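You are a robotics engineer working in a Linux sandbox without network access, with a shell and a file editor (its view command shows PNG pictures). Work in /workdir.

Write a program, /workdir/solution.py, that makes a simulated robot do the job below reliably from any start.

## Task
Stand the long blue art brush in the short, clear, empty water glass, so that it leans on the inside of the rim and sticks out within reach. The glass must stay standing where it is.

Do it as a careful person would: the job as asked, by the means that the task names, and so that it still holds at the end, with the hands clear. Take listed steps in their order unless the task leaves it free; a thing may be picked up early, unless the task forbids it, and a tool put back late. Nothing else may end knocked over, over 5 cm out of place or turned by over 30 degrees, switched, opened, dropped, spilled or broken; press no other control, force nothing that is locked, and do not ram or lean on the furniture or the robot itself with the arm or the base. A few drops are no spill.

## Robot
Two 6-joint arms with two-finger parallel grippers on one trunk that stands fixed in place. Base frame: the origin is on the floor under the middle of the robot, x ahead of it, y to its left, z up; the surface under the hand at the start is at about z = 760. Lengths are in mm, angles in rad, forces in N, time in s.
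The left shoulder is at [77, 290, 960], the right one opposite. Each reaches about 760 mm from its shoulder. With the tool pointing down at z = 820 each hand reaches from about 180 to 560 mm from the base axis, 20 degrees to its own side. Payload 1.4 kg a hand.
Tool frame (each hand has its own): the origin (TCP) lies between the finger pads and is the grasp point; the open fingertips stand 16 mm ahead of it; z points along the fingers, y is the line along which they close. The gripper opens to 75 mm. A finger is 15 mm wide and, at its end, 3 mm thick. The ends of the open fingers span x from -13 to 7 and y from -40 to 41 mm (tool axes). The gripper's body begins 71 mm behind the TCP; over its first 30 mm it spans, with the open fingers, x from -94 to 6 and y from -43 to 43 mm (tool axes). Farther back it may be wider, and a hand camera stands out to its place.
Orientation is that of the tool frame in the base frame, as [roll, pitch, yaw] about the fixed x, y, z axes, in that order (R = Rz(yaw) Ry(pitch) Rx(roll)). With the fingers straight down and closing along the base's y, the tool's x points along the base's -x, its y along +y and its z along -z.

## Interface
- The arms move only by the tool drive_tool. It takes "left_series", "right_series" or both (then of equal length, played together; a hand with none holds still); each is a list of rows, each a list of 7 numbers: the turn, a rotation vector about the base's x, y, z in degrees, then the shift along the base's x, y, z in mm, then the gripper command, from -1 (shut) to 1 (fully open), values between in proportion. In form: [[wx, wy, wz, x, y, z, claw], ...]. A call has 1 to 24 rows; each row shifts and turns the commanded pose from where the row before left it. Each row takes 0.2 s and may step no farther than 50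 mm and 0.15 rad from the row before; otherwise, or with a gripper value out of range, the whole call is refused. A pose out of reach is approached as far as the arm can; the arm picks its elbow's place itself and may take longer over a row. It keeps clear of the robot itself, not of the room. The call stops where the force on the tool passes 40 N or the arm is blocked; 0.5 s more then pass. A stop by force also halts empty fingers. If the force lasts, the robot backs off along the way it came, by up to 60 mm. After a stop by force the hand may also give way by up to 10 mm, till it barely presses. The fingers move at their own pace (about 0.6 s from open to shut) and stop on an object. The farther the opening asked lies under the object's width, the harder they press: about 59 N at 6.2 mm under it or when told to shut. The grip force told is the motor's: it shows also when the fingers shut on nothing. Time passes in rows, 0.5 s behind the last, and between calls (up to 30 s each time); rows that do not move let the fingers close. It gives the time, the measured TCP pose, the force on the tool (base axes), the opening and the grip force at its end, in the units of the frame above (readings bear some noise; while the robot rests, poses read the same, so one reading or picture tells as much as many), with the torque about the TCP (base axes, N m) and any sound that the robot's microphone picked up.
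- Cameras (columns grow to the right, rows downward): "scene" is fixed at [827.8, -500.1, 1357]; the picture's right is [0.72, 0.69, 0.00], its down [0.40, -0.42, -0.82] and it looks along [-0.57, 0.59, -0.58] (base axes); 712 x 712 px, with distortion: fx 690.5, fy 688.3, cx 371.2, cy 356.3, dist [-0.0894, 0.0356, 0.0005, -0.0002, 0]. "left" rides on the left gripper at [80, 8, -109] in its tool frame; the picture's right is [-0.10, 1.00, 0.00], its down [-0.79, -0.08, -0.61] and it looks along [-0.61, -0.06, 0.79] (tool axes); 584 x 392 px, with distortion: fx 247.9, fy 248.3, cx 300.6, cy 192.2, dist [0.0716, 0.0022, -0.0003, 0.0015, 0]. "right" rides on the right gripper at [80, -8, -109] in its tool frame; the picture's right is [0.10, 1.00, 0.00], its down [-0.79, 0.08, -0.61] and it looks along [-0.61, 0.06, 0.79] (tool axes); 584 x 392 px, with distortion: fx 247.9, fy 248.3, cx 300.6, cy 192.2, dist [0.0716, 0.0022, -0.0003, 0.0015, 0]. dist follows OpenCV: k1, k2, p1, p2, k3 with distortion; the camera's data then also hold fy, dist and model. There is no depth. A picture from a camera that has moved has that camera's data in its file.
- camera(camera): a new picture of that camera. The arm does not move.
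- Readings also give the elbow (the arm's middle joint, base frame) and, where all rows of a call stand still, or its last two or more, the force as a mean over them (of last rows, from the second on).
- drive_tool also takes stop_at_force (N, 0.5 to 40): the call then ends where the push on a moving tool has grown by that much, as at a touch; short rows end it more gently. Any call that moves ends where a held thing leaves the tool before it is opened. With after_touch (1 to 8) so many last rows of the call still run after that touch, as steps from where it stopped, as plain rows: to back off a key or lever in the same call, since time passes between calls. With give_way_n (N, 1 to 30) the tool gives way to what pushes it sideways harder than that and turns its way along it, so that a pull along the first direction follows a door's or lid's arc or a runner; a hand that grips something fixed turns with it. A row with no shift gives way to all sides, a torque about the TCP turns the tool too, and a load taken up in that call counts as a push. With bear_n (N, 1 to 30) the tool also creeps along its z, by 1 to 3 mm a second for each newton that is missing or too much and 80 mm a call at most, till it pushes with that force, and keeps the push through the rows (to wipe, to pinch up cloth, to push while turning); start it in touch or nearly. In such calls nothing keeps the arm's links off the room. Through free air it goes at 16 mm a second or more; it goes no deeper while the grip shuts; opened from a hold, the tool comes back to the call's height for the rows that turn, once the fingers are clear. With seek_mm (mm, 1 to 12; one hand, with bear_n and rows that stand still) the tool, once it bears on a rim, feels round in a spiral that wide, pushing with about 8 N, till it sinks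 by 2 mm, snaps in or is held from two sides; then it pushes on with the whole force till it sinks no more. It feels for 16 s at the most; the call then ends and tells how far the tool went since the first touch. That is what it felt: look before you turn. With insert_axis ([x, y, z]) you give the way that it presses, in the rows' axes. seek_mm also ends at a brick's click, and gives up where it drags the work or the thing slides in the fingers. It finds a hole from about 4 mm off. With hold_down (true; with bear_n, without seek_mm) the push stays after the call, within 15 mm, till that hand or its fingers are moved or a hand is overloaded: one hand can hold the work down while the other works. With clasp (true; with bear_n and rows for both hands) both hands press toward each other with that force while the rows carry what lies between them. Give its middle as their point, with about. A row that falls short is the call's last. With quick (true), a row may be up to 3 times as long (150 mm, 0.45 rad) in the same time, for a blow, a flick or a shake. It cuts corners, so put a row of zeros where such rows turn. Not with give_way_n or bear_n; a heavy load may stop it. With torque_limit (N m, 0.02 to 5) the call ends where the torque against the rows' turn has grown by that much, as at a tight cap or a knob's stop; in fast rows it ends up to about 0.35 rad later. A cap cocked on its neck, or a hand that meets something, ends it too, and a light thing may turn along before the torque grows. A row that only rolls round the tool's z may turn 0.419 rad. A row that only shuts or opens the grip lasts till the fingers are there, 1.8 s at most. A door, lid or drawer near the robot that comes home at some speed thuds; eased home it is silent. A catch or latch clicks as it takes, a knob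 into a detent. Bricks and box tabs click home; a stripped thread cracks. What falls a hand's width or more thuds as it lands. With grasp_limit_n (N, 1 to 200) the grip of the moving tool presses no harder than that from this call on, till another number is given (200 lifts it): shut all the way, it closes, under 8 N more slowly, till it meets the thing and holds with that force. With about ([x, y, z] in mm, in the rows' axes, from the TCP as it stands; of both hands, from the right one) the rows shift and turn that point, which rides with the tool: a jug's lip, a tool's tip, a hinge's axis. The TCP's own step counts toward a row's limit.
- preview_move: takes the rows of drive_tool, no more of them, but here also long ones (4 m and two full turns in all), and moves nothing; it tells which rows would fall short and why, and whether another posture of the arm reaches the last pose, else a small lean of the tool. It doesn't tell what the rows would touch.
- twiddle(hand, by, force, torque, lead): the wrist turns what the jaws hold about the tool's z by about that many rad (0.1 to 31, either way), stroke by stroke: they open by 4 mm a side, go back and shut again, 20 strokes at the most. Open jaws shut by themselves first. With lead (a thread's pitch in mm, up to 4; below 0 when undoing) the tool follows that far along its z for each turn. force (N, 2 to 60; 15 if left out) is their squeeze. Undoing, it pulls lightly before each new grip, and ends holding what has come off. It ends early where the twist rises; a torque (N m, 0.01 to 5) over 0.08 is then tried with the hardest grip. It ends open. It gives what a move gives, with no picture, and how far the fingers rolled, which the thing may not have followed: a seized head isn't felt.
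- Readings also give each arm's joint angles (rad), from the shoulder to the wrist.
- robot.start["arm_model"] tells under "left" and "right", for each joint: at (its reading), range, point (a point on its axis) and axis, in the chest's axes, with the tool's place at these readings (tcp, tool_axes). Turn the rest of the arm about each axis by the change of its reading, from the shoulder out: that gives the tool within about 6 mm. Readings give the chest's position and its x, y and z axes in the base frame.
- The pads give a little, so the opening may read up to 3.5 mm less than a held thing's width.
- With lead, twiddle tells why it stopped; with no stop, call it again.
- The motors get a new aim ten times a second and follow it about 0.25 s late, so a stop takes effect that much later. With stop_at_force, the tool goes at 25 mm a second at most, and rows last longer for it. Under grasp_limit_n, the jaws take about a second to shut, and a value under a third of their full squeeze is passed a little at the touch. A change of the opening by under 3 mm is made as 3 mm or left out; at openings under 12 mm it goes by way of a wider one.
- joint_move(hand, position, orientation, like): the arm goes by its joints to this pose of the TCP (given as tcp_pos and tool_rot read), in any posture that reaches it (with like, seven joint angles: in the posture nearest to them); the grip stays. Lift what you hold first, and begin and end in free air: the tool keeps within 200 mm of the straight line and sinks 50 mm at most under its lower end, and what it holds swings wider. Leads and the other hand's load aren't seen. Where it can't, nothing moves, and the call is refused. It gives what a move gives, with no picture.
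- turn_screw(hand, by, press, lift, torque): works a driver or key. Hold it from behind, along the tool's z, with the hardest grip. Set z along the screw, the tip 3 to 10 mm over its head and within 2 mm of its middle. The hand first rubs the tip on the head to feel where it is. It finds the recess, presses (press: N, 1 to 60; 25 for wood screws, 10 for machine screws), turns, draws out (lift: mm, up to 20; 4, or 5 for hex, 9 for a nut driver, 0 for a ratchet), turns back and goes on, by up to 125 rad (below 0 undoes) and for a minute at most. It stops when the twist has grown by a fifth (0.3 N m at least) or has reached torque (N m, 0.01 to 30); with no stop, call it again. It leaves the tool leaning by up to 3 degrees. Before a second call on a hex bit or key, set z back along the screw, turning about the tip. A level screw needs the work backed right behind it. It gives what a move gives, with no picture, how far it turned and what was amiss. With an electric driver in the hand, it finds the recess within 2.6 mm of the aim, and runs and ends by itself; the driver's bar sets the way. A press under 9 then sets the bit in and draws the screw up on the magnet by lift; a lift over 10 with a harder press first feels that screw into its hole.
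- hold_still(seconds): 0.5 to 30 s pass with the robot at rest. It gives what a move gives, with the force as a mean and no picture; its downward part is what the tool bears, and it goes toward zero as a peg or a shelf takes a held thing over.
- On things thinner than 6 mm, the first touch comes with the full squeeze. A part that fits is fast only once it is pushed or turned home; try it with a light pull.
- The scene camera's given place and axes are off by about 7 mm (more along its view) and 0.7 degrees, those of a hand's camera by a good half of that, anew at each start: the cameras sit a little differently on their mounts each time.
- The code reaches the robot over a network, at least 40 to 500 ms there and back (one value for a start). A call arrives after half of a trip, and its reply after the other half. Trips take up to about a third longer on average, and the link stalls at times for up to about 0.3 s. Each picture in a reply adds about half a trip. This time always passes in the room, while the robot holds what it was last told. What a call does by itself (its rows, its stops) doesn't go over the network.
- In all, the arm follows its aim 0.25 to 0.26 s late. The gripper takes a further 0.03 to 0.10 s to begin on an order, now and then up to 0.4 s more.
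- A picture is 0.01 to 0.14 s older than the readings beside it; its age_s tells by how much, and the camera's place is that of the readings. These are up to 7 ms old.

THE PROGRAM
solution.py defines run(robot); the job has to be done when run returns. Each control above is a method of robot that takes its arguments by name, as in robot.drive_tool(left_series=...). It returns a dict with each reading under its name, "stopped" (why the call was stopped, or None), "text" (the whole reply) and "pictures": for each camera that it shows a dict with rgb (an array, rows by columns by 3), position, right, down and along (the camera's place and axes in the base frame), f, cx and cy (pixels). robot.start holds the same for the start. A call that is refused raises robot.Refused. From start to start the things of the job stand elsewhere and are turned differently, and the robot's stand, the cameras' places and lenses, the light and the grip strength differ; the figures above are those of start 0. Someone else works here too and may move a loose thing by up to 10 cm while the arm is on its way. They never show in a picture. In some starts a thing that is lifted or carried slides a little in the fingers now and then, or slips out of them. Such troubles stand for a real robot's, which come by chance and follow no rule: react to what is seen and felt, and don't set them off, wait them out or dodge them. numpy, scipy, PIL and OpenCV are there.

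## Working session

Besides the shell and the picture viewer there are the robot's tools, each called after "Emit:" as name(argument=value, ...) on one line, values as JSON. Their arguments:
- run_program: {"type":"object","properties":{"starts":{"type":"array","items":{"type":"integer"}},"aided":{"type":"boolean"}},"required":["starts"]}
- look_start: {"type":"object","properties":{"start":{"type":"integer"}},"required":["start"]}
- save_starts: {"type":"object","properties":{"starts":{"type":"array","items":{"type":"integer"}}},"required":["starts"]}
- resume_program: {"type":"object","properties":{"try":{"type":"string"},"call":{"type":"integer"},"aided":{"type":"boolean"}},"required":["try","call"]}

Start 0 reads:
clock: 0.0
left_tcp_pos: [302.1, 141.7, 1006.0]
left_tool_rot: [3.131, -0.004, 3.138]
left_wrist_force: [0.2, 0.0, 0.5]
left_ft_torque: [0.03, -0.02, 0.02]
left_gripper_width: 75.0
left_gripper_force: 0.0
left_joint angles: [0.511, 0.223, 0.0, 1.475, 1.452, 1.58, 0.506]
left_elbow: [127.9, 262.1, 1216.9]
right_tcp_pos: [302.5, -141.2, 960.7]
right_tool_rot: [3.133, 0.004, -3.14]
right_wrist_force: [-0.5, 0.0, -1.2]
right_ft_torque: [0.02, 0.02, 0.0]
right_gripper_width: 75.0
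right_gripper_force: 0.1
right_joint angles: [0.503, 0.206, 0.0, 1.674, 1.255, 1.566, 0.503]
right_elbow: [124.8, -264.0, 1218.0]
chest position: [-0.1, 0.1, 959.9]
chest axes: [[1.0, 0.0002, 0.0], [-0.0002, 1.0, 0.0], [0.0, 0.0, 1.0]]
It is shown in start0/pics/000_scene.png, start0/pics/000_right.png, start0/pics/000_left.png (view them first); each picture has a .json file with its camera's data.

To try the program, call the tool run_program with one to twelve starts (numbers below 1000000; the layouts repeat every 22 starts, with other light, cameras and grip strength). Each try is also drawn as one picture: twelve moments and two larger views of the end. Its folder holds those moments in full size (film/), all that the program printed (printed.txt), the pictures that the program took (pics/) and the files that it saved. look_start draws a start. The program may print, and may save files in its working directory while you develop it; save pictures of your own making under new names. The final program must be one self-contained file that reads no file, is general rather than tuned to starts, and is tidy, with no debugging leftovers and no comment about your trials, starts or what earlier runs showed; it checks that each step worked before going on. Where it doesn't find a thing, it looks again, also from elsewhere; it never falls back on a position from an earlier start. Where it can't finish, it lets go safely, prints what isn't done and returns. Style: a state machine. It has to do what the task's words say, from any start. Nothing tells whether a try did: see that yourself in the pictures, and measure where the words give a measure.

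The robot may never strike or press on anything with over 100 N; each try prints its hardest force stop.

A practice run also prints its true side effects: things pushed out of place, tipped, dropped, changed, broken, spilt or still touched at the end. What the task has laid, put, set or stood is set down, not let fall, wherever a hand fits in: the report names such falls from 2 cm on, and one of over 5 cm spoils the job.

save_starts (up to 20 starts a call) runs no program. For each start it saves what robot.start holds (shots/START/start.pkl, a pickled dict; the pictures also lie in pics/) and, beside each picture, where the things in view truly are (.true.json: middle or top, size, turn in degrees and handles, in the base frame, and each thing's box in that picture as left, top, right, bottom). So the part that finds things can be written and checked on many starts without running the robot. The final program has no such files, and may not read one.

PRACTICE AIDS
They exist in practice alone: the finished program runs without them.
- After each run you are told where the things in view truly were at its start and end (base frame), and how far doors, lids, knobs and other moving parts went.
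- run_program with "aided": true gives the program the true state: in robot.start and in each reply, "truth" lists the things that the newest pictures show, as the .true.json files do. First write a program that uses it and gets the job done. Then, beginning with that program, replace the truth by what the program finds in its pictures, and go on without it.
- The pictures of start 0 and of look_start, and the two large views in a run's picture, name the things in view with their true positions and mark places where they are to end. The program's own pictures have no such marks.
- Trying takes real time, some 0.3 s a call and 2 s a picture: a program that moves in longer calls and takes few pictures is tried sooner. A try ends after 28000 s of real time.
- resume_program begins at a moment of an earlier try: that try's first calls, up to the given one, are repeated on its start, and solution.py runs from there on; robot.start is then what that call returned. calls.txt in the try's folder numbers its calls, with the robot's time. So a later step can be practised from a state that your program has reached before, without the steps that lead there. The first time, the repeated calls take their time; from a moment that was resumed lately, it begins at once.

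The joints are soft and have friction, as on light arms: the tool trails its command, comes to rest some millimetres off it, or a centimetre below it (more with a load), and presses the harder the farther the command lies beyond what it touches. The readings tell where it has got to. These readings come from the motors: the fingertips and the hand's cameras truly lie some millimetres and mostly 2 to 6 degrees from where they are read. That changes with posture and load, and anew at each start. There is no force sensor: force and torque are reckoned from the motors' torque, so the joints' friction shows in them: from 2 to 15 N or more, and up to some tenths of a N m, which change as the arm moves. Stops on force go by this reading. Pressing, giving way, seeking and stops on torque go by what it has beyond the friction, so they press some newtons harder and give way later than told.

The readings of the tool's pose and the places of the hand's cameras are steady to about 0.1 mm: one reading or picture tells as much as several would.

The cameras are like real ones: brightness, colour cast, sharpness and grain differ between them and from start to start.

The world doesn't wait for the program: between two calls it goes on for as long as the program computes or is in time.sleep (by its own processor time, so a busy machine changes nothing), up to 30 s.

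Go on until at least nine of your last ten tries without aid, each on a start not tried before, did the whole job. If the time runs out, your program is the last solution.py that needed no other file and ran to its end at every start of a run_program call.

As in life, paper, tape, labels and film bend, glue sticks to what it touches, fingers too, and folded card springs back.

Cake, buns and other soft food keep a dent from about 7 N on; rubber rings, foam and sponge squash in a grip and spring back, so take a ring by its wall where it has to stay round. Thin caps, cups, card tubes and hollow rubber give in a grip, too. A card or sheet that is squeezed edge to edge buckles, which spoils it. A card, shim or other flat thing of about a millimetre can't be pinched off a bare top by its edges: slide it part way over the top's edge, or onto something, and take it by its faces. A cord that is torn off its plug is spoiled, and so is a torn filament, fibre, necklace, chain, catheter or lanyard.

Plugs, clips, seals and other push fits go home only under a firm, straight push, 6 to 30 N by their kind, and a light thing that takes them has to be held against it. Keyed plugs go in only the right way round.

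```bash
cd /workdir && ls -laR . | head -50 && cat start0/pics/*.json && nproc && free -g && python3 -c "import cv2, scipy, numpy; print(cv2.__version__, scipy.__version__, numpy.__version__)"; python3 --version; pip list 2>/dev/null | head -80
```

```text
.:
total 16
drwxr-xr-x  4 agent agent 4096 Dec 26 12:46 .
drwxr-xr-x 22 root  root  4096 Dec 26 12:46 ..
drwxr-xr-x  2 agent agent 4096 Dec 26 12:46 pics
drwxr-xr-x  3 agent agent 4096 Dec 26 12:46 start0

./pics:
total 8
drwxr-xr-x 2 agent agent 4096 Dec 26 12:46 .
drwxr-xr-x 4 agent agent 4096 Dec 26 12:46 ..

./start0:
total 12
drwxr-xr-x 3 agent agent 4096 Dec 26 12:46 .
drwxr-xr-x 4 agent agent 4096 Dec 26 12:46 ..
drwxr-xr-x 2 agent agent 4096 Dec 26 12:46 pics

./start0/pics:
total 1288
drwxr-xr-x 2 agent agent   4096 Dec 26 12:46 .
drwxr-xr-x 3 agent agent   4096 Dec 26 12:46 ..
-rw-r--r-- 1 agent agent    274 Jan  1  1970 000_left.json
-rw-r--r-- 1 agent agent 297716 Jan  1  1970 000_left.png
-rw-r--r-- 1 agent agent    275 Jan  1  1970 000_right.json
-rw-r--r-- 1 agent agent 337102 Jan  1  1970 000_right.png
-rw-r--r-- 1 agent agent    274 Jan  1  1970 000_scene.json
-rw-r--r-- 1 agent agent 655672 Jan  1  1970 000_scene.png
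{"position": [221.9, 148.4, 1115.2], "right": [0.1023, 0.9947, 0.0108], "down": [0.7888, -0.0877, 0.6085], "along": [0.6062, -0.0538, -0.7935], "f": 247.9, "cx": 300.6, "cy": 192.2, "fy": 248.3, "dist": [0.0716, 0.0022, -0.0003, 0.0015, 0], "model": "radial", "age_s": 0.04}{"position": [222.3, -150.8, 1070.1], "right": [-0.0974, 0.9952, 0.0083], "down": [0.7849, 0.0717, 0.6156], "along": [0.6119, 0.0665, -0.7881], "f": 247.9, "cx": 300.6, "cy": 192.2, "fy": 248.3, "dist": [0.0716, 0.0022, -0.0003, 0.0015, 0], "model": "radial", "age_s": 0.031}{"position": [827.8, -500.1, 1357.0], "right": [0.7208, 0.6931, 0.0], "down": [0.3993, -0.4152, -0.8174], "along": [-0.5666, 0.5892, -0.576], "f": 690.5, "cx": 371.2, "cy": 356.3, "fy": 688.3, "dist": [-0.0894, 0.0356, 0.0005, -0.0002, 0], "model": "radial", "age_s": 0.115}2
               total        used        free      shared  buff/cache   available
Mem:               3           0           3           0           0           3
Swap:              0           0           0
4.12.0 1.16.1 2.3.5
Python 3.13.15
```

View /workdir/start0/pics/000_scene.png

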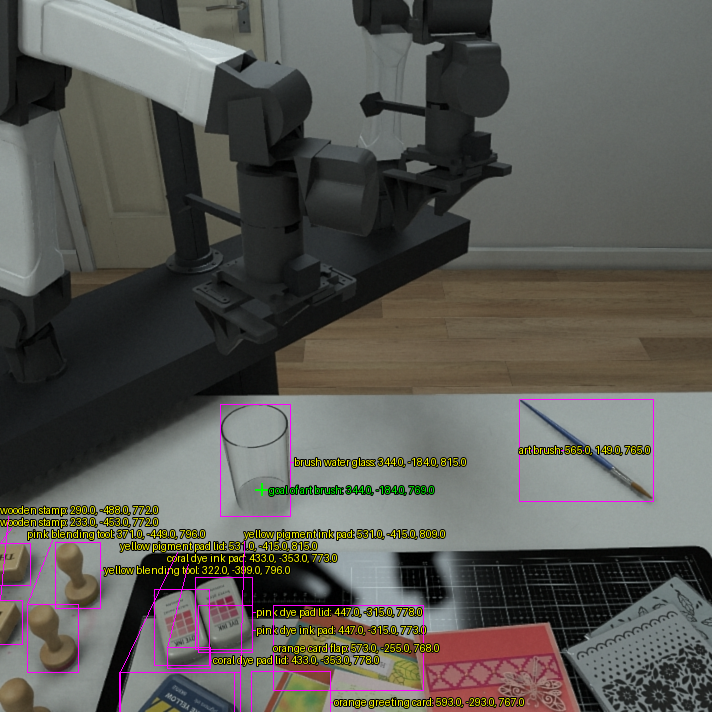

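View /workdir/start0/pics/000_right.png

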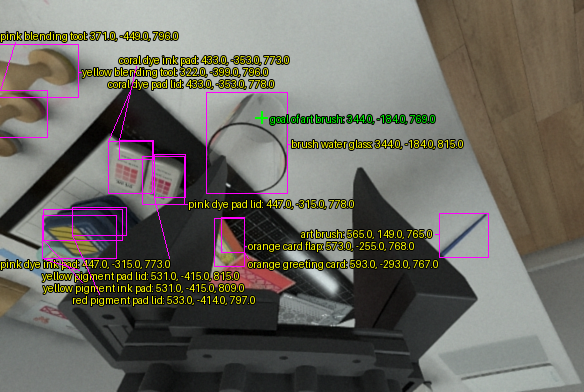

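View /workdir/start0/pics/000_left.png

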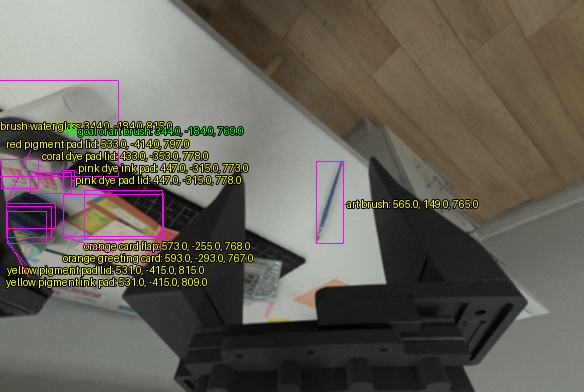

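Emit:
save_starts(starts=[0,1,2,3,4,5,6,7,8,9,10,11,12,13,14,15,16,17,18,19])

```text
shots/0: start.pkl, pics/000_scene.true.json, pics/000_right.true.json, pics/000_left.true.json
shots/1: start.pkl, pics/000_scene.true.json, pics/000_right.true.json, pics/000_left.true.json
shots/2: start.pkl, pics/000_scene.true.json, pics/000_right.true.json, pics/000_left.true.json
shots/3: start.pkl, pics/000_scene.true.json, pics/000_right.true.json, pics/000_left.true.json
shots/4: start.pkl, pics/000_scene.true.json, pics/000_right.true.json, pics/000_left.true.json
shots/5: start.pkl, pics/000_scene.true.json, pics/000_right.true.json, pics/000_left.true.json
shots/6: start.pkl, pics/000_scene.true.json, pics/000_right.true.json, pics/000_left.true.json
shots/7: start.pkl, pics/000_scene.true.json, pics/000_right.true.json, pics/000_left.true.json
shots/8: start.pkl, pics/000_scene.true.json, pics/000_right.true.json, pics/000_left.true.json
shots/9: start.pkl, pics/000_scene.true.json, pics/000_right.true.json, pics/000_left.true.json
shots/10: start.pkl, pics/000_scene.true.json, pics/000_right.true.json, pics/000_left.true.json
shots/11: start.pkl, pics/000_scene.true.json, pics/000_right.true.json, pics/000_left.true.json
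shots/12: start.pkl, pics/000_scene.true.json, pics/000_right.true.json, pics/000_left.true.json
shots/13: start.pkl, pics/000_scene.true.json, pics/000_right.true.json, pics/000_left.true.json
shots/14: start.pkl, pics/000_scene.true.json, pics/000_right.true.json, pics/000_left.true.json
shots/15: start.pkl, pics/000_scene.true.json, pics/000_right.true.json, pics/000_left.true.json
shots/16: start.pkl, pics/000_scene.true.json, pics/000_right.true.json, pics/000_left.true.json
shots/17: start.pkl, pics/000_scene.true.json, pics/000_right.true.json, pics/000_left.true.json
shots/18: start.pkl, pics/000_scene.true.json, pics/000_right.true.json, pics/000_left.true.json
shots/19: start.pkl, pics/000_scene.true.json, pics/000_right.true.json, pics/000_left.true.json
```

```bash
cd /workdir && ls -R shots/0; cat shots/0/pics/000_scene.true.json | head -c 3000; echo; python3 -c "
import pickle
s=pickle.load(open('shots/0/start.pkl','rb'))
for k,v in s.items():
    if k=='pictures':
        for c,p in v.items():
            print(c,{a:(b if a!='rgb' else b.shape) for a,b in p.items()})
    else: print(k,':',v)
"
```

```text
shots/0:
pics
start.pkl

shots/0/pics:
000_left.json
000_left.png
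000_left.true.json
000_right.json
000_right.png
000_right.true.json
000_scene.json
000_scene.png
000_scene.true.json
{"time_s": 0.0, "things": [{"name": "art brush", "centre": [565.0, 149.0, 765.0], "size": [225.0, 9.0, 10.0], "yaw": -13.0, "tilt": 0, "foot_top_z": [760.0, 770.0], "box": [519, 399, 653, 501]}, {"name": "water jar", "top": [344.0, -184.0, 769.0], "size": [43.0, 43.0], "yaw": 98.0}, {"name": "brush water glass", "centre": [344.0, -184.0, 815.0], "size": [72.0, 70.0, 110.0], "yaw": 98.0, "tilt": 0, "foot_top_z": [760.0, 870.0], "box": [220, 404, 290, 516]}, {"name": "pink dye pad lid", "centre": [447.0, -315.0, 778.0], "size": [39.0, 68.0, 12.0], "yaw": -111.0, "tilt": 0, "foot_top_z": [772.0, 784.0], "box": [195, 577, 252, 649]}, {"name": "pink dye ink pad", "centre": [447.0, -315.0, 773.0], "size": [39.0, 67.0, 13.0], "yaw": -111.0, "tilt": 0, "foot_top_z": [766.0, 779.0], "box": [198, 605, 252, 652]}, {"name": "coral dye pad lid", "centre": [433.0, -353.0, 778.0], "size": [39.0, 68.0, 12.0], "yaw": -111.0, "tilt": 0, "foot_top_z": [772.0, 784.0], "box": [154, 589, 209, 665]}, {"name": "yellow blending tool", "centre": [322.0, -399.0, 796.0], "size": [32.0, 32.0, 73.0], "yaw": -135.0, "tilt": 0, "foot_top_z": [760.0, 833.0], "box": [55, 542, 100, 608]}, {"name": "coral dye ink pad", "centre": [433.0, -353.0, 773.0], "size": [39.0, 67.0, 13.0], "yaw": -111.0, "tilt": 0, "foot_top_z": [766.0, 779.0], "box": [167, 647, 210, 668]}, {"name": "orange card flap", "centre": [573.0, -255.0, 768.0], "handles": [[590.0, -285.0, 769.0]], "moves": "turns", "axis": [-0.91, -0.41, 0.0], "pivot": [561.0, -221.0, 768.0], "now": -0.0, "shut_open": [0.0, 178.0], "box": [273, 605, 423, 690]}, {"name": "pink blending tool", "centre": [371.0, -449.0, 796.0], "size": [32.0, 32.0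, 73.0], "yaw": -135.0, "tilt": 0, "foot_top_z": [760.0, 833.0], "box": [27, 604, 78, 672]}, {"name": "wooden stamp", "centre": [233.0, -453.0, 772.0], "size": [62.0, 34.0, 25.0], "yaw": -127.0, "tilt": 0, "foot_top_z": [760.0, 785.0], "box": [-7, 543, 30, 585]}, {"name": "orange greeting card", "centre": [593.0, -293.0, 767.0], "size": [127.0, 157.0, 2.0], "yaw": -156.0, "tilt": 0, "foot_top_z": [766.0, 768.0], "box": [251, 671, 330, 736]}, {"name": "yellow pigment pad lid", "centre": [531.0, -415.0, 815.0], "size": [65.0, 65.0, 10.0], "yaw": -164.0, "tilt": 0, "foot_top_z": [810.0, 820.0], "box": [120, 672, 234, 735]}, {"name": "yellow pigment ink pad", "centre": [531.0, -415.0, 809.0], "size": [75.0, 75.0, 14.0], "yaw": -164.0, "tilt": 0, "foot_top_z": [802.0, 816.0], "box": [119, 672, 240, 735]}, {"name": "red pigment pad lid", "centre": [533.0, -414.0, 797.0], "size": [65.0, 65.0, 10.0], "yaw": -159.0, "tilt": 0, "foot_top_z": [792.0, 802.0]}, {"name": "wooden stamp", "centre": [290.0, -488.0, 772.0], "size": [62.0, 34.0, 25.0], "yaw": -141.0, "tilt": 0, "foot_top_z": [760.0, 785.0], "box": [-6, 600, 22, 644]}]}
stopped : None
text : clock: 0.0
left_tcp_pos: [302.1, 141.7, 1006.0]
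left_tool_rot: [3.131, -0.004, 3.138]
left_wrist_force: [0.2, 0.0, 0.5]
left_ft_torque: [0.03, -0.02, 0.02]
left_gripper_width: 75.0
left_gripper_force: 0.0
left_joint angles: [0.511, 0.223, 0.0, 1.475, 1.452, 1.58, 0.506]
left_elbow: [127.9, 262.1, 1216.9]
right_tcp_pos: [302.5, -141.2, 960.7]
right_tool_rot: [3.133, 0.004, -3.14]
right_wrist_force: [-0.5, 0.0, -1.2]
right_ft_torque: [0.02, 0.02, 0.0]
right_gripper_width: 75.0
right_gripper_force: 0.1
right_joint angles: [0.503, 0.206, 0.0, 1.674, 1.255, 1.566, 0.503]
right_elbow: [124.8, -264.0, 1218.0]
chest position: [-0.1, 0.1, 959.9]
chest axes: [[1.0, 0.0002, 0.0], [-0.0002, 1.0, 0.0], [0.0, 0.0, 1.0]]
clock : 0.0
left_tcp_pos : [302.1, 141.7, 1006.0]
left_tool_rot : [3.131, -0.004, 3.138]
left_wrist_force : [0.2, 0.0, 0.5]
left_ft_torque : [0.03, -0.02, 0.02]
left_gripper_width : 75.0
left_gripper_force : 0.0
left_joint angles : [0.511, 0.223, 0.0, 1.475, 1.452, 1.58, 0.506]
left_elbow : [127.9, 262.1, 1216.9]
right_tcp_pos : [302.5, -141.2, 960.7]
right_tool_rot : [3.133, 0.004, -3.14]
right_wrist_force : [-0.5, 0.0, -1.2]
right_ft_torque : [0.02, 0.02, 0.0]
right_gripper_width : 75.0
right_gripper_force : 0.1
right_joint angles : [0.503, 0.206, 0.0, 1.674, 1.255, 1.566, 0.503]
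right_elbow : [124.8, -264.0, 1218.0]
chest position : [-0.1, 0.1, 959.9]
chest axes : [[1.0, 0.0002, 0.0], [-0.0002, 1.0, 0.0], [0.0, 0.0, 1.0]]
scene {'position': array([ 827.8, -500.1, 1357. ]), 'right': array([0.7208, 0.6931, 0.    ]), 'down': array([ 0.3993, -0.4152, -0.8174]), 'along': array([-0.5666,  0.5892, -0.576 ]), 'f': 690.5, 'cx': 371.2, 'cy': 356.3, 'fy': 688.3, 'dist': array([-0.0894,  0.0356,  0.0005, -0.0002,  0.    ]), 'model': 'radial', 'age_s': 0.115, 'rgb': (712, 712, 3)}
right {'position': array([ 222.3, -150.8, 1070.1]), 'right': array([-0.0974,  0.9952,  0.0083]), 'down': array([0.7849, 0.0717, 0.6156]), 'along': array([ 0.6119,  0.0665, -0.7881]), 'f': 247.9, 'cx': 300.6, 'cy': 192.2, 'fy': 248.3, 'dist': array([ 0.0716,  0.0022, -0.0003,  0.0015,  0.    ]), 'model': 'radial', 'age_s': 0.031, 'rgb': (392, 584, 3)}
left {'position': array([ 221.9,  148.4, 1115.2]), 'right': array([0.1023, 0.9947, 0.0108]), 'down': array([ 0.7888, -0.0877,  0.6085]), 'along': array([ 0.6062, -0.0538, -0.7935]), 'f': 247.9, 'cx': 300.6, 'cy': 192.2, 'fy': 248.3, 'dist': array([ 0.0716,  0.0022, -0.0003,  0.0015,  0.    ]), 'model': 'radial', 'age_s': 0.04, 'rgb': (392, 584, 3)}
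arm_model : {'left': {'at': [0.51051, 0.2227, 0.0, 1.47428, 1.45281, 1.57882, 0.50702], 'range': [[-2.58309, 3.01942], [-1.53589, 2.05949], [0.0, 0.0], [0.03491, 3.05433], [-1.53589, 1.53589], [0.03491, 3.10669], [-2.05949, 2.05949]], 'point': [[60.0, 300.0, -40.9], [77.4, 290.2, 0.0], [77.4, 290.2, 0.0], [128.3, 261.7, 257.5], [347.0, 139.2, 286.1], [380.9, 120.3, 211.8], [346.3, 139.9, 176.8]], 'axis': [[0.0, 0.0, -1.0], [0.4887, 0.8725, 0.0], [0.0, 0.0, 0.0], [0.4887, 0.8725, 0.0], [0.4887, 0.8725, 0.0], [0.8724, -0.4887, -0.0083], [0.0033, -0.011, 0.9999]], 'slides': [False, False, False, False, False, False, False], 'tcp': [301.9, 141.5, 46.0], 'tool_axes': [[-1.0, 0.0036, 0.0033], [0.0036, 0.9999, 0.011], [-0.0033, 0.011, -0.9999]]}, 'right': {'at': [0.50318, 0.20612, 0.0, 1.67342, 1.25454, 1.56521, 0.50213], 'range': [[-2.58309, 3.01942], [-1.53589, 2.05949], [0.0, 0.0], [0.03491, 3.05433], [-1.53589, 1.53589], [0.03491, 3.10669], [-2.05949, 2.05949]], 'point': [[60.0, -300.0, -40.9], [77.5, -290.3, 0.0], [77.5, -290.3, 0.0], [124.8, -264.3, 258.4], [345.3, -143.0, 241.1], [380.4, -123.7, 167.4], [345.9, -142.4, 131.8]], 'axis': [[0.0, 0.0, 1.0], [-0.4822, 0.8761, 0.0], [0.0, 0.0, 0.0], [-0.4822, 0.8761, 0.0], [-0.4822, 0.8761, 0.0], [-0.8761, -0.4821, -0.0076], [0.004, 0.0086, -1.0]], 'slides': [False, False, False, False, False, False, False], 'tcp': [302.5, -141.3, 0.7], 'tool_axes': [[-1.0, -0.0009, -0.004], [-0.0009, 1.0, 0.0085], [0.004, 0.0086, -1.0]]}}
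```

Emit:
save_starts(starts=[20,21,22,23,24,25,26,27,28,29,30,31,32,33,34,35,36,37,38,39])

```text
shots/20: start.pkl, pics/000_scene.true.json, pics/000_right.true.json, pics/000_left.true.json
shots/21: start.pkl, pics/000_scene.true.json, pics/000_right.true.json, pics/000_left.true.json
shots/22: start.pkl, pics/000_scene.true.json, pics/000_right.true.json, pics/000_left.true.json
shots/23: start.pkl, pics/000_scene.true.json, pics/000_right.true.json, pics/000_left.true.json
shots/24: start.pkl, pics/000_scene.true.json, pics/000_right.true.json, pics/000_left.true.json
shots/25: start.pkl, pics/000_scene.true.json, pics/000_right.true.json, pics/000_left.true.json
shots/26: start.pkl, pics/000_scene.true.json, pics/000_right.true.json, pics/000_left.true.json
shots/27: start.pkl, pics/000_scene.true.json, pics/000_right.true.json, pics/000_left.true.json
shots/28: start.pkl, pics/000_scene.true.json, pics/000_right.true.json, pics/000_left.true.json
shots/29: start.pkl, pics/000_scene.true.json, pics/000_right.true.json, pics/000_left.true.json
shots/30: start.pkl, pics/000_scene.true.json, pics/000_right.true.json, pics/000_left.true.json
shots/31: start.pkl, pics/000_scene.true.json, pics/000_right.true.json, pics/000_left.true.json
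shots/32: start.pkl, pics/000_scene.true.json, pics/000_right.true.json, pics/000_left.true.json
shots/33: start.pkl, pics/000_scene.true.json, pics/000_right.true.json, pics/000_left.true.json
shots/34: start.pkl, pics/000_scene.true.json, pics/000_right.true.json, pics/000_left.true.json
shots/35: start.pkl, pics/000_scene.true.json, pics/000_right.true.json, pics/000_left.true.json
shots/36: start.pkl, pics/000_scene.true.json, pics/000_right.true.json, pics/000_left.true.json
shots/37: start.pkl, pics/000_scene.true.json, pics/000_right.true.json, pics/000_left.true.json
shots/38: start.pkl, pics/000_scene.true.json, pics/000_right.true.json, pics/000_left.true.json
shots/39: start.pkl, pics/000_scene.true.json, pics/000_right.true.json, pics/000_left.true.json
```

```bash
cd /workdir && cat > dev_list.py <<'E'
import json,pickle,glob,numpy as np
for s in range(40):
    T={}
    seen={}
    for c in ['scene','left','right']:
        for t in json.load(open(f'shots/{s}/pics/000_{c}.true.json'))['things']:
            T[t['name']]=t
            if 'box' in t: seen.setdefault(t['name'],[]).append(c[0])
    b=T.get('art brush');g=T.get('brush water glass');w=T.get('water jar')
    st=pickle.load(open(f'shots/{s}/start.pkl','rb'))
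    print(s,b and (b['centre'],b['size'],b['yaw'],b['tilt']),seen.get('art brush'),g and (g['centre'],g['size']),seen.get('brush water glass'),w and (w['top'][2],w['size']),st['left_tcp_pos'],st['right_tcp_pos'],st['scene']['position'] if 'scene' in st else st['pictures']['scene']['position'])
E
python3 dev_list.py
```

```text
0 ([565.0, 149.0, 765.0], [225.0, 9.0, 10.0], -13.0, 0) ['s', 'l', 'r'] ([344.0, -184.0, 815.0], [72.0, 70.0, 110.0]) ['s', 'l', 'r'] (769.0, [43.0, 43.0]) [302.1, 141.7, 1006.0] [302.5, -141.2, 960.7] [ 827.8 -500.1 1357. ]
1 ([493.0, 49.0, 765.0], [225.0, 9.0, 10.0], 127.0, 0) ['s', 'l', 'r'] ([409.0, -7.0, 815.0], [72.0, 70.0, 110.0]) ['s', 'l', 'r'] None [309.0, 126.7, 960.7] [322.6, -88.6, 960.4] [ 820.2  -78.4 1453.7]
2 ([540.0, 71.0, 765.0], [225.0, 9.0, 10.0], -132.0, 0) ['s', 'l', 'r'] ([440.0, -148.0, 815.0], [72.0, 70.0, 110.0]) ['s', 'l', 'r'] (769.0, [43.0, 43.0]) [312.1, 114.8, 993.6] [353.3, -176.1, 960.3] [ 469.7  707.  1764.2]
3 ([627.0, 128.0, 765.0], [225.0, 9.0, 10.0], -142.0, 0) ['s', 'l'] ([455.0, 6.0, 815.0], [72.0, 70.0, 110.0]) ['s', 'l', 'r'] (769.0, [43.0, 43.0]) [324.3, 226.8, 958.9] [266.6, -51.0, 960.9] [ 770.1 -322.5 1461.4]
4 ([623.0, 62.0, 765.0], [225.0, 9.0, 10.0], 161.0, 0) ['s', 'l'] ([536.0, -97.0, 815.0], [72.0, 70.0, 110.0]) ['s', 'r'] (769.0, [43.0, 43.0]) [311.6, 119.1, 960.7] [301.6, -141.7, 960.4] [1024.8  -21.  1353.4]
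5 ([483.0, 84.0, 765.0], [225.0, 9.0, 10.0], -101.0, 0) ['s', 'l', 'r'] ([355.0, -116.0, 815.0], [72.0, 70.0, 110.0]) ['s', 'r'] None [270.1, 451.7, 959.0] [347.3, -185.8, 960.4] [1040.  -161.  1743.7]
6 ([482.0, 1.0, 765.0], [225.0, 9.0, 10.0], -4.0, 0) ['s', 'l', 'r'] ([397.0, -212.0, 815.0], [72.0, 70.0, 110.0]) ['s', 'r'] None [294.6, 412.5, 957.3] [304.2, -251.4, 1024.2] [ 689.2 -258.8 1580.2]
7 ([421.0, 107.0, 765.0], [225.0, 9.0, 10.0], 51.0, 0) ['s', 'l', 'r'] ([371.0, -42.0, 815.0], [72.0, 70.0, 110.0]) ['s', 'l', 'r'] (769.0, [43.0, 43.0]) [331.4, 214.8, 991.0] [317.0, -102.3, 961.8] [ 842.9 -217.7 1341.4]
8 ([540.0, 50.0, 765.0], [225.0, 9.0, 10.0], -22.0, 0) ['s', 'l', 'r'] ([419.0, -47.0, 815.0], [72.0, 70.0, 110.0]) ['s', 'l', 'r'] (769.0, [43.0, 43.0]) [311.4, 122.7, 960.3] [249.2, -108.0, 1019.6] [1218.6  396.8 1463.8]
9 ([622.0, 113.0, 765.0], [225.0, 9.0, 10.0], 86.0, 0) ['s', 'l', 'r'] ([429.0, -40.0, 815.0], [72.0, 70.0, 110.0]) ['s', 'l', 'r'] (769.0, [43.0, 43.0]) [284.8, 174.6, 993.8] [264.1, -78.7, 1021.1] [ 965.4  164.4 1445.9]
10 ([506.0, 103.0, 765.0], [225.0, 9.0, 10.0], -79.0, 0) ['s', 'l', 'r'] ([386.0, -115.0, 815.0], [72.0, 70.0, 110.0]) ['s', 'r'] (769.0, [43.0, 43.0]) [266.7, 457.4, 978.6] [306.4, -129.6, 1004.4] [ 861.9  797.7 1638.1]
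11 ([523.0, 112.0, 765.0], [225.0, 9.0, 10.0], 10.0, 0) ['s', 'l', 'r'] ([443.0, -69.0, 815.0], [72.0, 70.0, 110.0]) ['s', 'l', 'r'] (769.0, [43.0, 43.0]) [254.8, 471.5, 959.3] [304.7, -137.6, 1014.9] [ 529.2  748.6 1358.6]
12 ([609.0, 163.0, 765.0], [225.0, 9.0, 10.0], 75.0, 0) ['s', 'l'] ([411.0, -111.0, 815.0], [72.0, 70.0, 110.0]) ['s', 'l', 'r'] (769.0, [43.0, 43.0]) [337.6, 203.1, 960.9] [311.7, -112.4, 960.2] [ 955.8 -330.9 1350.2]
13 ([513.0, 35.0, 765.0], [225.0, 9.0, 10.0], 86.0, 0) ['s', 'l', 'r'] ([349.0, -98.0, 815.0], [72.0, 70.0, 110.0]) ['s', 'l', 'r'] (769.0, [43.0, 43.0]) [253.1, 99.3, 1006.0] [344.3, -192.2, 960.6] [ 826.4 -149.6 1476.6]
14 ([501.0, 159.0, 765.0], [225.0, 9.0, 10.0], 79.0, 0) ['s', 'l', 'r'] ([373.0, -13.0, 815.0], [72.0, 70.0, 110.0]) ['s', 'l', 'r'] (769.0, [43.0, 43.0]) [347.5, 263.0, 959.9] [270.8, -43.5, 960.7] [ 537.5 -344.3 1509.7]
15 ([532.0, 144.0, 765.0], [225.0, 9.0, 10.0], -13.0, 0) ['s', 'l', 'r'] ([422.0, -37.0, 815.0], [72.0, 70.0, 110.0]) ['s', 'l', 'r'] (769.0, [43.0, 43.0]) [337.2, 204.1, 960.4] [309.0, -122.2, 960.7] [ 952.3  -60.1 1377.1]
16 ([588.0, 154.0, 765.0], [225.0, 9.0, 10.0], 99.0, 0) ['s', 'l', 'r'] ([367.0, -29.0, 815.0], [72.0, 70.0, 110.0]) ['s', 'l', 'r'] (769.0, [43.0, 43.0]) [322.4, 227.3, 1016.6] [319.8, -92.8, 960.8] [ 945.9  298.9 1398.7]
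17 ([465.0, 101.0, 765.0], [225.0, 9.0, 10.0], -18.0, 0) ['s', 'l', 'r'] ([395.0, 8.0, 815.0], [72.0, 70.0, 110.0]) ['s', 'l', 'r'] (769.0, [43.0, 43.0]) [347.7, 190.7, 960.9] [311.6, -118.4, 960.9] [ 936.    40.9 1324.4]
18 ([559.0, 128.0, 765.0], [225.0, 9.0, 10.0], 1.0, 0) ['s', 'l', 'r'] ([375.0, -1.0, 815.0], [72.0, 70.0, 110.0]) ['s', 'l', 'r'] (769.0, [43.0, 43.0]) [349.8, 183.8, 960.3] [323.1, -84.8, 960.6] [1051.7  161.5 1292.9]
19 ([485.0, 182.0, 765.0], [225.0, 9.0, 10.0], -121.0, 0) ['s', 'l'] ([436.0, 8.0, 815.0], [72.0, 70.0, 110.0]) ['s', 'l', 'r'] (769.0, [43.0, 43.0]) [336.1, 207.8, 990.9] [265.8, -64.9, 984.0] [1265.6   70.1 1560. ]
20 ([563.0, 140.0, 765.0], [225.0, 9.0, 10.0], -81.0, 0) ['s', 'l', 'r'] ([431.0, -9.0, 815.0], [72.0, 70.0, 110.0]) ['s', 'l', 'r'] (769.0, [43.0, 43.0]) [287.1, 169.3, 1026.3] [312.7, -112.6, 961.0] [ 921.9  251.9 1409.9]
21 ([544.0, 208.0, 765.0], [225.0, 9.0, 10.0], -165.0, 0) ['s', 'l', 'r'] ([366.0, -68.0, 815.0], [72.0, 70.0, 110.0]) ['s', 'l', 'r'] (769.0, [43.0, 43.0]) [352.5, 240.4, 960.3] [258.5, -90.4, 1014.5] [1299.5  169.3 1598.5]
22 ([565.0, 149.0, 765.0], [225.0, 9.0, 10.0], -13.0, 0) ['s', 'l', 'r'] ([344.0, -185.0, 815.0], [72.0, 70.0, 110.0]) ['s', 'r'] None [269.6, 454.9, 963.8] [296.7, -153.3, 992.5] [ 818.5 -280.  1425.1]
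23 ([493.0, 49.0, 765.0], [225.0, 9.0, 10.0], 127.0, 0) ['s', 'l', 'r'] ([409.0, -7.0, 815.0], [72.0, 70.0, 110.0]) ['s', 'l', 'r'] (769.0, [43.0, 43.0]) [348.8, 185.7, 960.5] [267.0, -69.8, 998.9] [ 928.3   60.6 1334.6]
24 ([540.0, 71.0, 765.0], [225.0, 9.0, 10.0], -131.0, 0) ['s', 'l'] ([440.0, -148.0, 815.0], [72.0, 70.0, 110.0]) ['s', 'l', 'r'] (769.0, [43.0, 43.0]) [308.7, 124.1, 960.9] [293.2, -159.6, 1015.0] [ 918.2 -138.4 1454.5]
25 ([627.0, 128.0, 765.0], [225.0, 9.0, 10.0], -142.0, 0) ['s', 'l'] ([455.0, 6.0, 815.0], [72.0, 70.0, 110.0]) ['s', 'l', 'r'] (769.0, [43.0, 43.0]) [354.2, 176.3, 960.6] [267.9, -54.4, 960.3] [1109.7  176.9 1300.2]
26 ([623.0, 62.0, 765.0], [225.0, 9.0, 10.0], 161.0, 0) ['s', 'l', 'r'] ([536.0, -98.0, 815.0], [72.0, 70.0, 110.0]) ['s', 'r'] (769.0, [43.0, 43.0]) [315.5, 107.9, 961.1] [349.6, -181.3, 960.5] [ 694.   397.6 1473.2]
27 ([483.0, 84.0, 765.0], [225.0, 9.0, 10.0], -101.0, 0) ['s', 'l', 'r'] ([355.0, -116.0, 815.0], [72.0, 70.0, 110.0]) ['s', 'l', 'r'] (769.0, [43.0, 43.0]) [313.5, 120.3, 961.0] [298.2, -148.9, 990.1] [ 781.6  -10.1 1525.4]
28 ([482.0, 1.0, 765.0], [225.0, 9.0, 10.0], -4.0, 0) ['s', 'l', 'r'] ([397.0, -212.0, 815.0], [72.0, 70.0, 110.0]) ['s', 'l', 'r'] (769.0, [43.0, 43.0]) [323.5, 87.5, 960.8] [327.6, -220.3, 961.0] [ 951.6 -128.8 1316.2]
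29 ([421.0, 107.0, 765.0], [225.0, 9.0, 10.0], 51.0, 0) ['s', 'l', 'r'] ([371.0, -42.0, 815.0], [72.0, 70.0, 110.0]) ['s', 'l', 'r'] (769.0, [43.0, 43.0]) [301.7, 142.3, 960.9] [311.4, -118.5, 961.8] [ 731.4   25.5 1519.2]
30 ([540.0, 49.0, 765.0], [225.0, 9.0, 10.0], -22.0, 0) ['s', 'l', 'r'] ([419.0, -47.0, 815.0], [72.0, 70.0, 110.0]) ['s', 'l', 'r'] (769.0, [43.0, 43.0]) [303.6, 138.2, 960.2] [313.0, -112.9, 960.7] [ 992.6  163.  1782.4]
31 ([622.0, 113.0, 765.0], [225.0, 9.0, 10.0], 86.0, 0) ['s', 'l', 'r'] ([429.0, -40.0, 815.0], [72.0, 70.0, 110.0]) ['s', 'l', 'r'] (769.0, [43.0, 43.0]) [304.7, 132.3, 960.8] [266.4, -70.0, 1003.9] [1283.7  497.7 1479.9]
32 ([506.0, 103.0, 765.0], [225.0, 9.0, 10.0], -79.0, 0) ['s', 'l', 'r'] ([386.0, -115.0, 815.0], [72.0, 70.0, 110.0]) ['s', 'r'] (769.0, [43.0, 43.0]) [267.8, 458.5, 957.8] [305.0, -134.8, 960.9] [ 559.8  932.3 1676.9]
33 ([523.0, 112.0, 765.0], [225.0, 9.0, 10.0], 10.0, 0) ['s', 'l', 'r'] ([443.0, -69.0, 815.0], [72.0, 70.0, 110.0]) ['s', 'l', 'r'] (769.0, [43.0, 43.0]) [301.8, 144.1, 960.6] [313.9, -115.0, 960.5] [ 984.9  187.4 1334.2]
34 ([609.0, 163.0, 765.0], [225.0, 9.0, 10.0], 76.0, 0) ['s', 'l', 'r'] ([411.0, -111.0, 815.0], [72.0, 70.0, 110.0]) ['s', 'l', 'r'] (769.0, [43.0, 43.0]) [354.5, 173.7, 961.1] [313.2, -115.7, 960.3] [ 455.2 -504.4 1494.9]
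35 ([513.0, 35.0, 765.0], [225.0, 9.0, 10.0], 86.0, 0) ['s', 'l', 'r'] ([349.0, -98.0, 815.0], [72.0, 70.0, 110.0]) ['s', 'l', 'r'] (769.0, [43.0, 43.0]) [301.1, 142.8, 983.8] [309.1, -123.1, 960.7] [1290.4   28.6 1481.8]
36 ([501.0, 159.0, 765.0], [225.0, 9.0, 10.0], 79.0, 0) ['s', 'l', 'r'] ([373.0, -13.0, 815.0], [72.0, 70.0, 110.0]) ['s', 'l', 'r'] (769.0, [43.0, 43.0]) [320.7, 228.5, 1002.1] [258.3, -84.6, 991.7] [ 971.4  236.6 1313.1]
37 ([532.0, 144.0, 765.0], [225.0, 9.0, 10.0], -13.0, 0) ['s', 'l', 'r'] ([422.0, -37.0, 815.0], [72.0, 70.0, 110.0]) ['s', 'l', 'r'] (769.0, [43.0, 43.0]) [285.6, 173.9, 987.6] [259.8, -84.0, 989.1] [ 625.6 -387.3 1453.4]
38 ([588.0, 154.0, 765.0], [225.0, 9.0, 10.0], 99.0, 0) ['s', 'l', 'r'] ([367.0, -29.0, 815.0], [72.0, 70.0, 110.0]) ['s', 'l', 'r'] (769.0, [43.0, 43.0]) [369.9, 268.6, 960.6] [318.1, -103.0, 960.6] [1117.1   -5.1 1775.7]
39 ([465.0, 101.0, 765.0], [225.0, 9.0, 10.0], -18.0, 0) ['s', 'l', 'r'] ([395.0, 8.0, 815.0], [72.0, 70.0, 110.0]) ['s', 'l', 'r'] (769.0, [43.0, 43.0]) [349.8, 187.1, 960.8] [312.4, -116.4, 960.9] [ 822.  -176.  1416.9]
```

```bash
cd /workdir && mkdir -p dev && cat > dev/montage.py <<'E'
import sys,pickle,numpy as np,cv2
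from PIL import Image
def mont(ims,cols,scale=1.0):
    ims=[cv2.resize(i,None,fx=scale,fy=scale,interpolation=cv2.INTER_AREA) for i in ims]
    h=max(i.shape[0] for i in ims);w=max(i.shape[1] for i in ims)
    rows=(len(ims)+cols-1)//cols
    o=np.zeros((rows*h,cols*w,3),np.uint8)
    for k,i in enumerate(ims):
        o[(k//cols)*h:(k//cols)*h+i.shape[0],(k%cols)*w:(k%cols)*w+i.shape[1]]=i
    return o
if __name__=='__main__':
    for a in range(0,24,6):
        ims=[]
        for s in range(a,a+6):
            st=pickle.load(open(f'shots/{s}/start.pkl','rb'))
            im=st['pictures']['scene']['rgb'].copy()
            cv2.putText(im,str(s),(10,30),0,1,(255,255,0),2)
            ims.append(im)
        Image.fromarray(mont(ims,3,0.9)).save(f'dev/m{a}.png')
E
python3 dev/montage.py; python3 -c "
import pickle
for s in range(40):
    st=pickle.load(open(f'shots/{s}/start.pkl','rb'))
    p=st['pictures']
    print(s,p['scene']['rgb'].shape,p['scene']['f'],p['left']['rgb'].shape,p['left']['f'],p['left']['dist'],st['left_tool_rot'],st['chest position'])
"
```

```text
0 (712, 712, 3) 690.5 (392, 584, 3) 247.9 [ 0.0716  0.0022 -0.0003  0.0015  0.    ] [3.131, -0.004, 3.138] [-0.1, 0.1, 959.9]
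1 (712, 712, 3) 782.6 (392, 584, 3) 247.9 [ 0.0716  0.0022 -0.0003  0.0015  0.    ] [3.14, 0.003, 3.14] [0.1, -0.0, 960.0]
2 (712, 712, 3) 890.1 (392, 584, 3) 247.9 [ 0.0716  0.0022 -0.0003  0.0015  0.    ] [-3.133, 0.0, 3.138] [-0.1, 0.2, 960.0]
3 (712, 712, 3) 815.4 (392, 584, 3) 247.9 [ 0.0716  0.0022 -0.0003  0.0015  0.    ] [3.129, -0.004, -3.136] [-0.2, 0.1, 960.0]
4 (712, 712, 3) 825.6 (392, 584, 3) 247.9 [ 0.0716  0.0022 -0.0003  0.0015  0.    ] [-3.13, 0.005, 3.14] [0.0, -0.0, 959.9]
5 (712, 712, 3) 890.1 (392, 584, 3) 247.9 [ 0.0716  0.0022 -0.0003  0.0015  0.    ] [3.135, -0.009, -3.14] [-0.2, -0.1, 959.8]
6 (712, 712, 3) 890.1 (392, 584, 3) 247.9 [ 0.0716  0.0022 -0.0003  0.0015  0.    ] [3.129, -0.003, -3.14] [-0.1, -0.1, 960.1]
7 (712, 712, 3) 890.1 (392, 584, 3) 247.9 [ 0.0716  0.0022 -0.0003  0.0015  0.    ] [-3.135, 0.007, -3.141] [0.1, 0.2, 960.3]
8 (712, 712, 3) 890.1 (392, 584, 3) 247.9 [ 0.0716  0.0022 -0.0003  0.0015  0.    ] [3.134, 0.005, 3.139] [0.3, 0.1, 960.0]
9 (712, 712, 3) 752.9 (392, 584, 3) 247.9 [ 0.0716  0.0022 -0.0003  0.0015  0.    ] [3.136, 0.002, 3.138] [0.0, 0.2, 960.1]
10 (712, 712, 3) 890.1 (392, 584, 3) 247.9 [ 0.0716  0.0022 -0.0003  0.0015  0.    ] [3.133, -0.004, -3.136] [-0.1, -0.0, 960.0]
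11 (712, 712, 3) 890.1 (392, 584, 3) 247.9 [ 0.0716  0.0022 -0.0003  0.0015  0.    ] [3.133, -0.002, -3.14] [-0.1, -0.1, 960.1]
12 (712, 712, 3) 716.7 (392, 584, 3) 247.9 [ 0.0716  0.0022 -0.0003  0.0015  0.    ] [-3.131, 0.002, -3.142] [-0.0, -0.2, 960.2]
13 (712, 712, 3) 850.2 (392, 584, 3) 247.9 [ 0.0716  0.0022 -0.0003  0.0015  0.    ] [-3.127, -0.002, 3.14] [-0.1, 0.1, 960.0]
14 (712, 712, 3) 757.9 (392, 584, 3) 247.9 [ 0.0716  0.0022 -0.0003  0.0015  0.    ] [3.14, 0.005, 3.142] [-0.0, 0.1, 959.9]
15 (712, 712, 3) 890.1 (392, 584, 3) 247.9 [ 0.0716  0.0022 -0.0003  0.0015  0.    ] [-3.136, 0.0, -3.14] [-0.1, -0.1, 960.1]
16 (712, 712, 3) 750.8 (392, 584, 3) 247.9 [ 0.0716  0.0022 -0.0003  0.0015  0.    ] [-3.135, 0.004, -3.141] [-0.0, -0.0, 960.2]
17 (712, 712, 3) 890.1 (392, 584, 3) 247.9 [ 0.0716  0.0022 -0.0003  0.0015  0.    ] [3.14, 0.012, -3.142] [-0.0, 0.1, 960.0]
18 (712, 712, 3) 880.1 (392, 584, 3) 247.9 [ 0.0716  0.0022 -0.0003  0.0015  0.    ] [3.136, 0.002, 3.14] [-0.1, -0.2, 960.0]
19 (712, 712, 3) 890.1 (392, 584, 3) 247.9 [ 0.0716  0.0022 -0.0003  0.0015  0.    ] [-3.14, 0.005, 3.142] [-0.2, 0.1, 960.1]
20 (712, 712, 3) 805.4 (392, 584, 3) 247.9 [ 0.0716  0.0022 -0.0003  0.0015  0.    ] [-3.136, -0.002, 3.141] [0.1, -0.0, 960.0]
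21 (712, 712, 3) 890.1 (392, 584, 3) 247.9 [ 0.0716  0.0022 -0.0003  0.0015  0.    ] [3.135, 0.005, -3.14] [-0.2, -0.1, 960.0]
22 (712, 712, 3) 654.2 (392, 584, 3) 247.9 [ 0.0716  0.0022 -0.0003  0.0015  0.    ] [3.126, -0.002, -3.134] [0.1, -0.0, 959.9]
23 (712, 712, 3) 804.4 (392, 584, 3) 247.9 [ 0.0716  0.0022 -0.0003  0.0015  0.    ] [3.135, 0.003, -3.141] [0.0, -0.0, 960.0]
24 (712, 712, 3) 890.1 (392, 584, 3) 247.9 [ 0.0716  0.0022 -0.0003  0.0015  0.    ] [-3.133, 0.0, 3.14] [-0.1, -0.0, 960.0]
25 (712, 712, 3) 785.0 (392, 584, 3) 247.9 [ 0.0716  0.0022 -0.0003  0.0015  0.    ] [3.135, 0.004, -3.14] [0.1, -0.0, 960.0]
26 (712, 712, 3) 798.2 (392, 584, 3) 247.9 [ 0.0716  0.0022 -0.0003  0.0015  0.    ] [-3.128, 0.005, 3.14] [0.1, 0.1, 960.0]
27 (712, 712, 3) 890.1 (392, 584, 3) 247.9 [ 0.0716  0.0022 -0.0003  0.0015  0.    ] [3.142, 0.009, -3.141] [0.0, 0.1, 960.1]
28 (712, 712, 3) 890.1 (392, 584, 3) 247.9 [ 0.0716  0.0022 -0.0003  0.0015  0.    ] [3.138, 0.009, 3.141] [-0.1, -0.0, 960.0]
29 (712, 712, 3) 885.6 (392, 584, 3) 247.9 [ 0.0716  0.0022 -0.0003  0.0015  0.    ] [-3.131, 0.002, -3.14] [0.1, 0.2, 960.1]
30 (712, 712, 3) 890.1 (392, 584, 3) 247.9 [ 0.0716  0.0022 -0.0003  0.0015  0.    ] [-3.136, -0.004, -3.14] [-0.1, 0.0, 960.1]
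31 (712, 712, 3) 890.1 (392, 584, 3) 247.9 [ 0.0716  0.0022 -0.0003  0.0015  0.    ] [-3.135, -0.002, 3.138] [0.0, -0.0, 960.0]
32 (712, 712, 3) 890.1 (392, 584, 3) 247.9 [ 0.0716  0.0022 -0.0003  0.0015  0.    ] [3.129, 0.0, -3.136] [-0.0, -0.0, 960.0]
33 (712, 712, 3) 847.4 (392, 584, 3) 247.9 [ 0.0716  0.0022 -0.0003  0.0015  0.    ] [3.14, 0.007, 3.138] [-0.0, -0.1, 959.9]
34 (712, 712, 3) 721.5 (392, 584, 3) 247.9 [ 0.0716  0.0022 -0.0003  0.0015  0.    ] [-3.138, 0.005, 3.14] [0.1, -0.1, 960.0]
35 (712, 712, 3) 890.1 (392, 584, 3) 247.9 [ 0.0716  0.0022 -0.0003  0.0015  0.    ] [-3.13, 0.0, 3.142] [0.0, 0.0, 960.1]
36 (712, 712, 3) 834.1 (392, 584, 3) 247.9 [ 0.0716  0.0022 -0.0003  0.0015  0.    ] [-3.129, 0.004, 3.141] [-0.0, -0.0, 960.1]
37 (712, 712, 3) 782.8 (392, 584, 3) 247.9 [ 0.0716  0.0022 -0.0003  0.0015  0.    ] [3.138, 0.003, -3.141] [-0.0, 0.0, 959.8]
38 (712, 712, 3) 890.1 (392, 584, 3) 247.9 [ 0.0716  0.0022 -0.0003  0.0015  0.    ] [3.136, 0.007, -3.14] [0.2, 0.1, 960.1]
39 (712, 712, 3) 890.1 (392, 584, 3) 247.9 [ 0.0716  0.0022 -0.0003  0.0015  0.    ] [3.14, 0.012, 3.142] [0.0, -0.1, 959.8]
```

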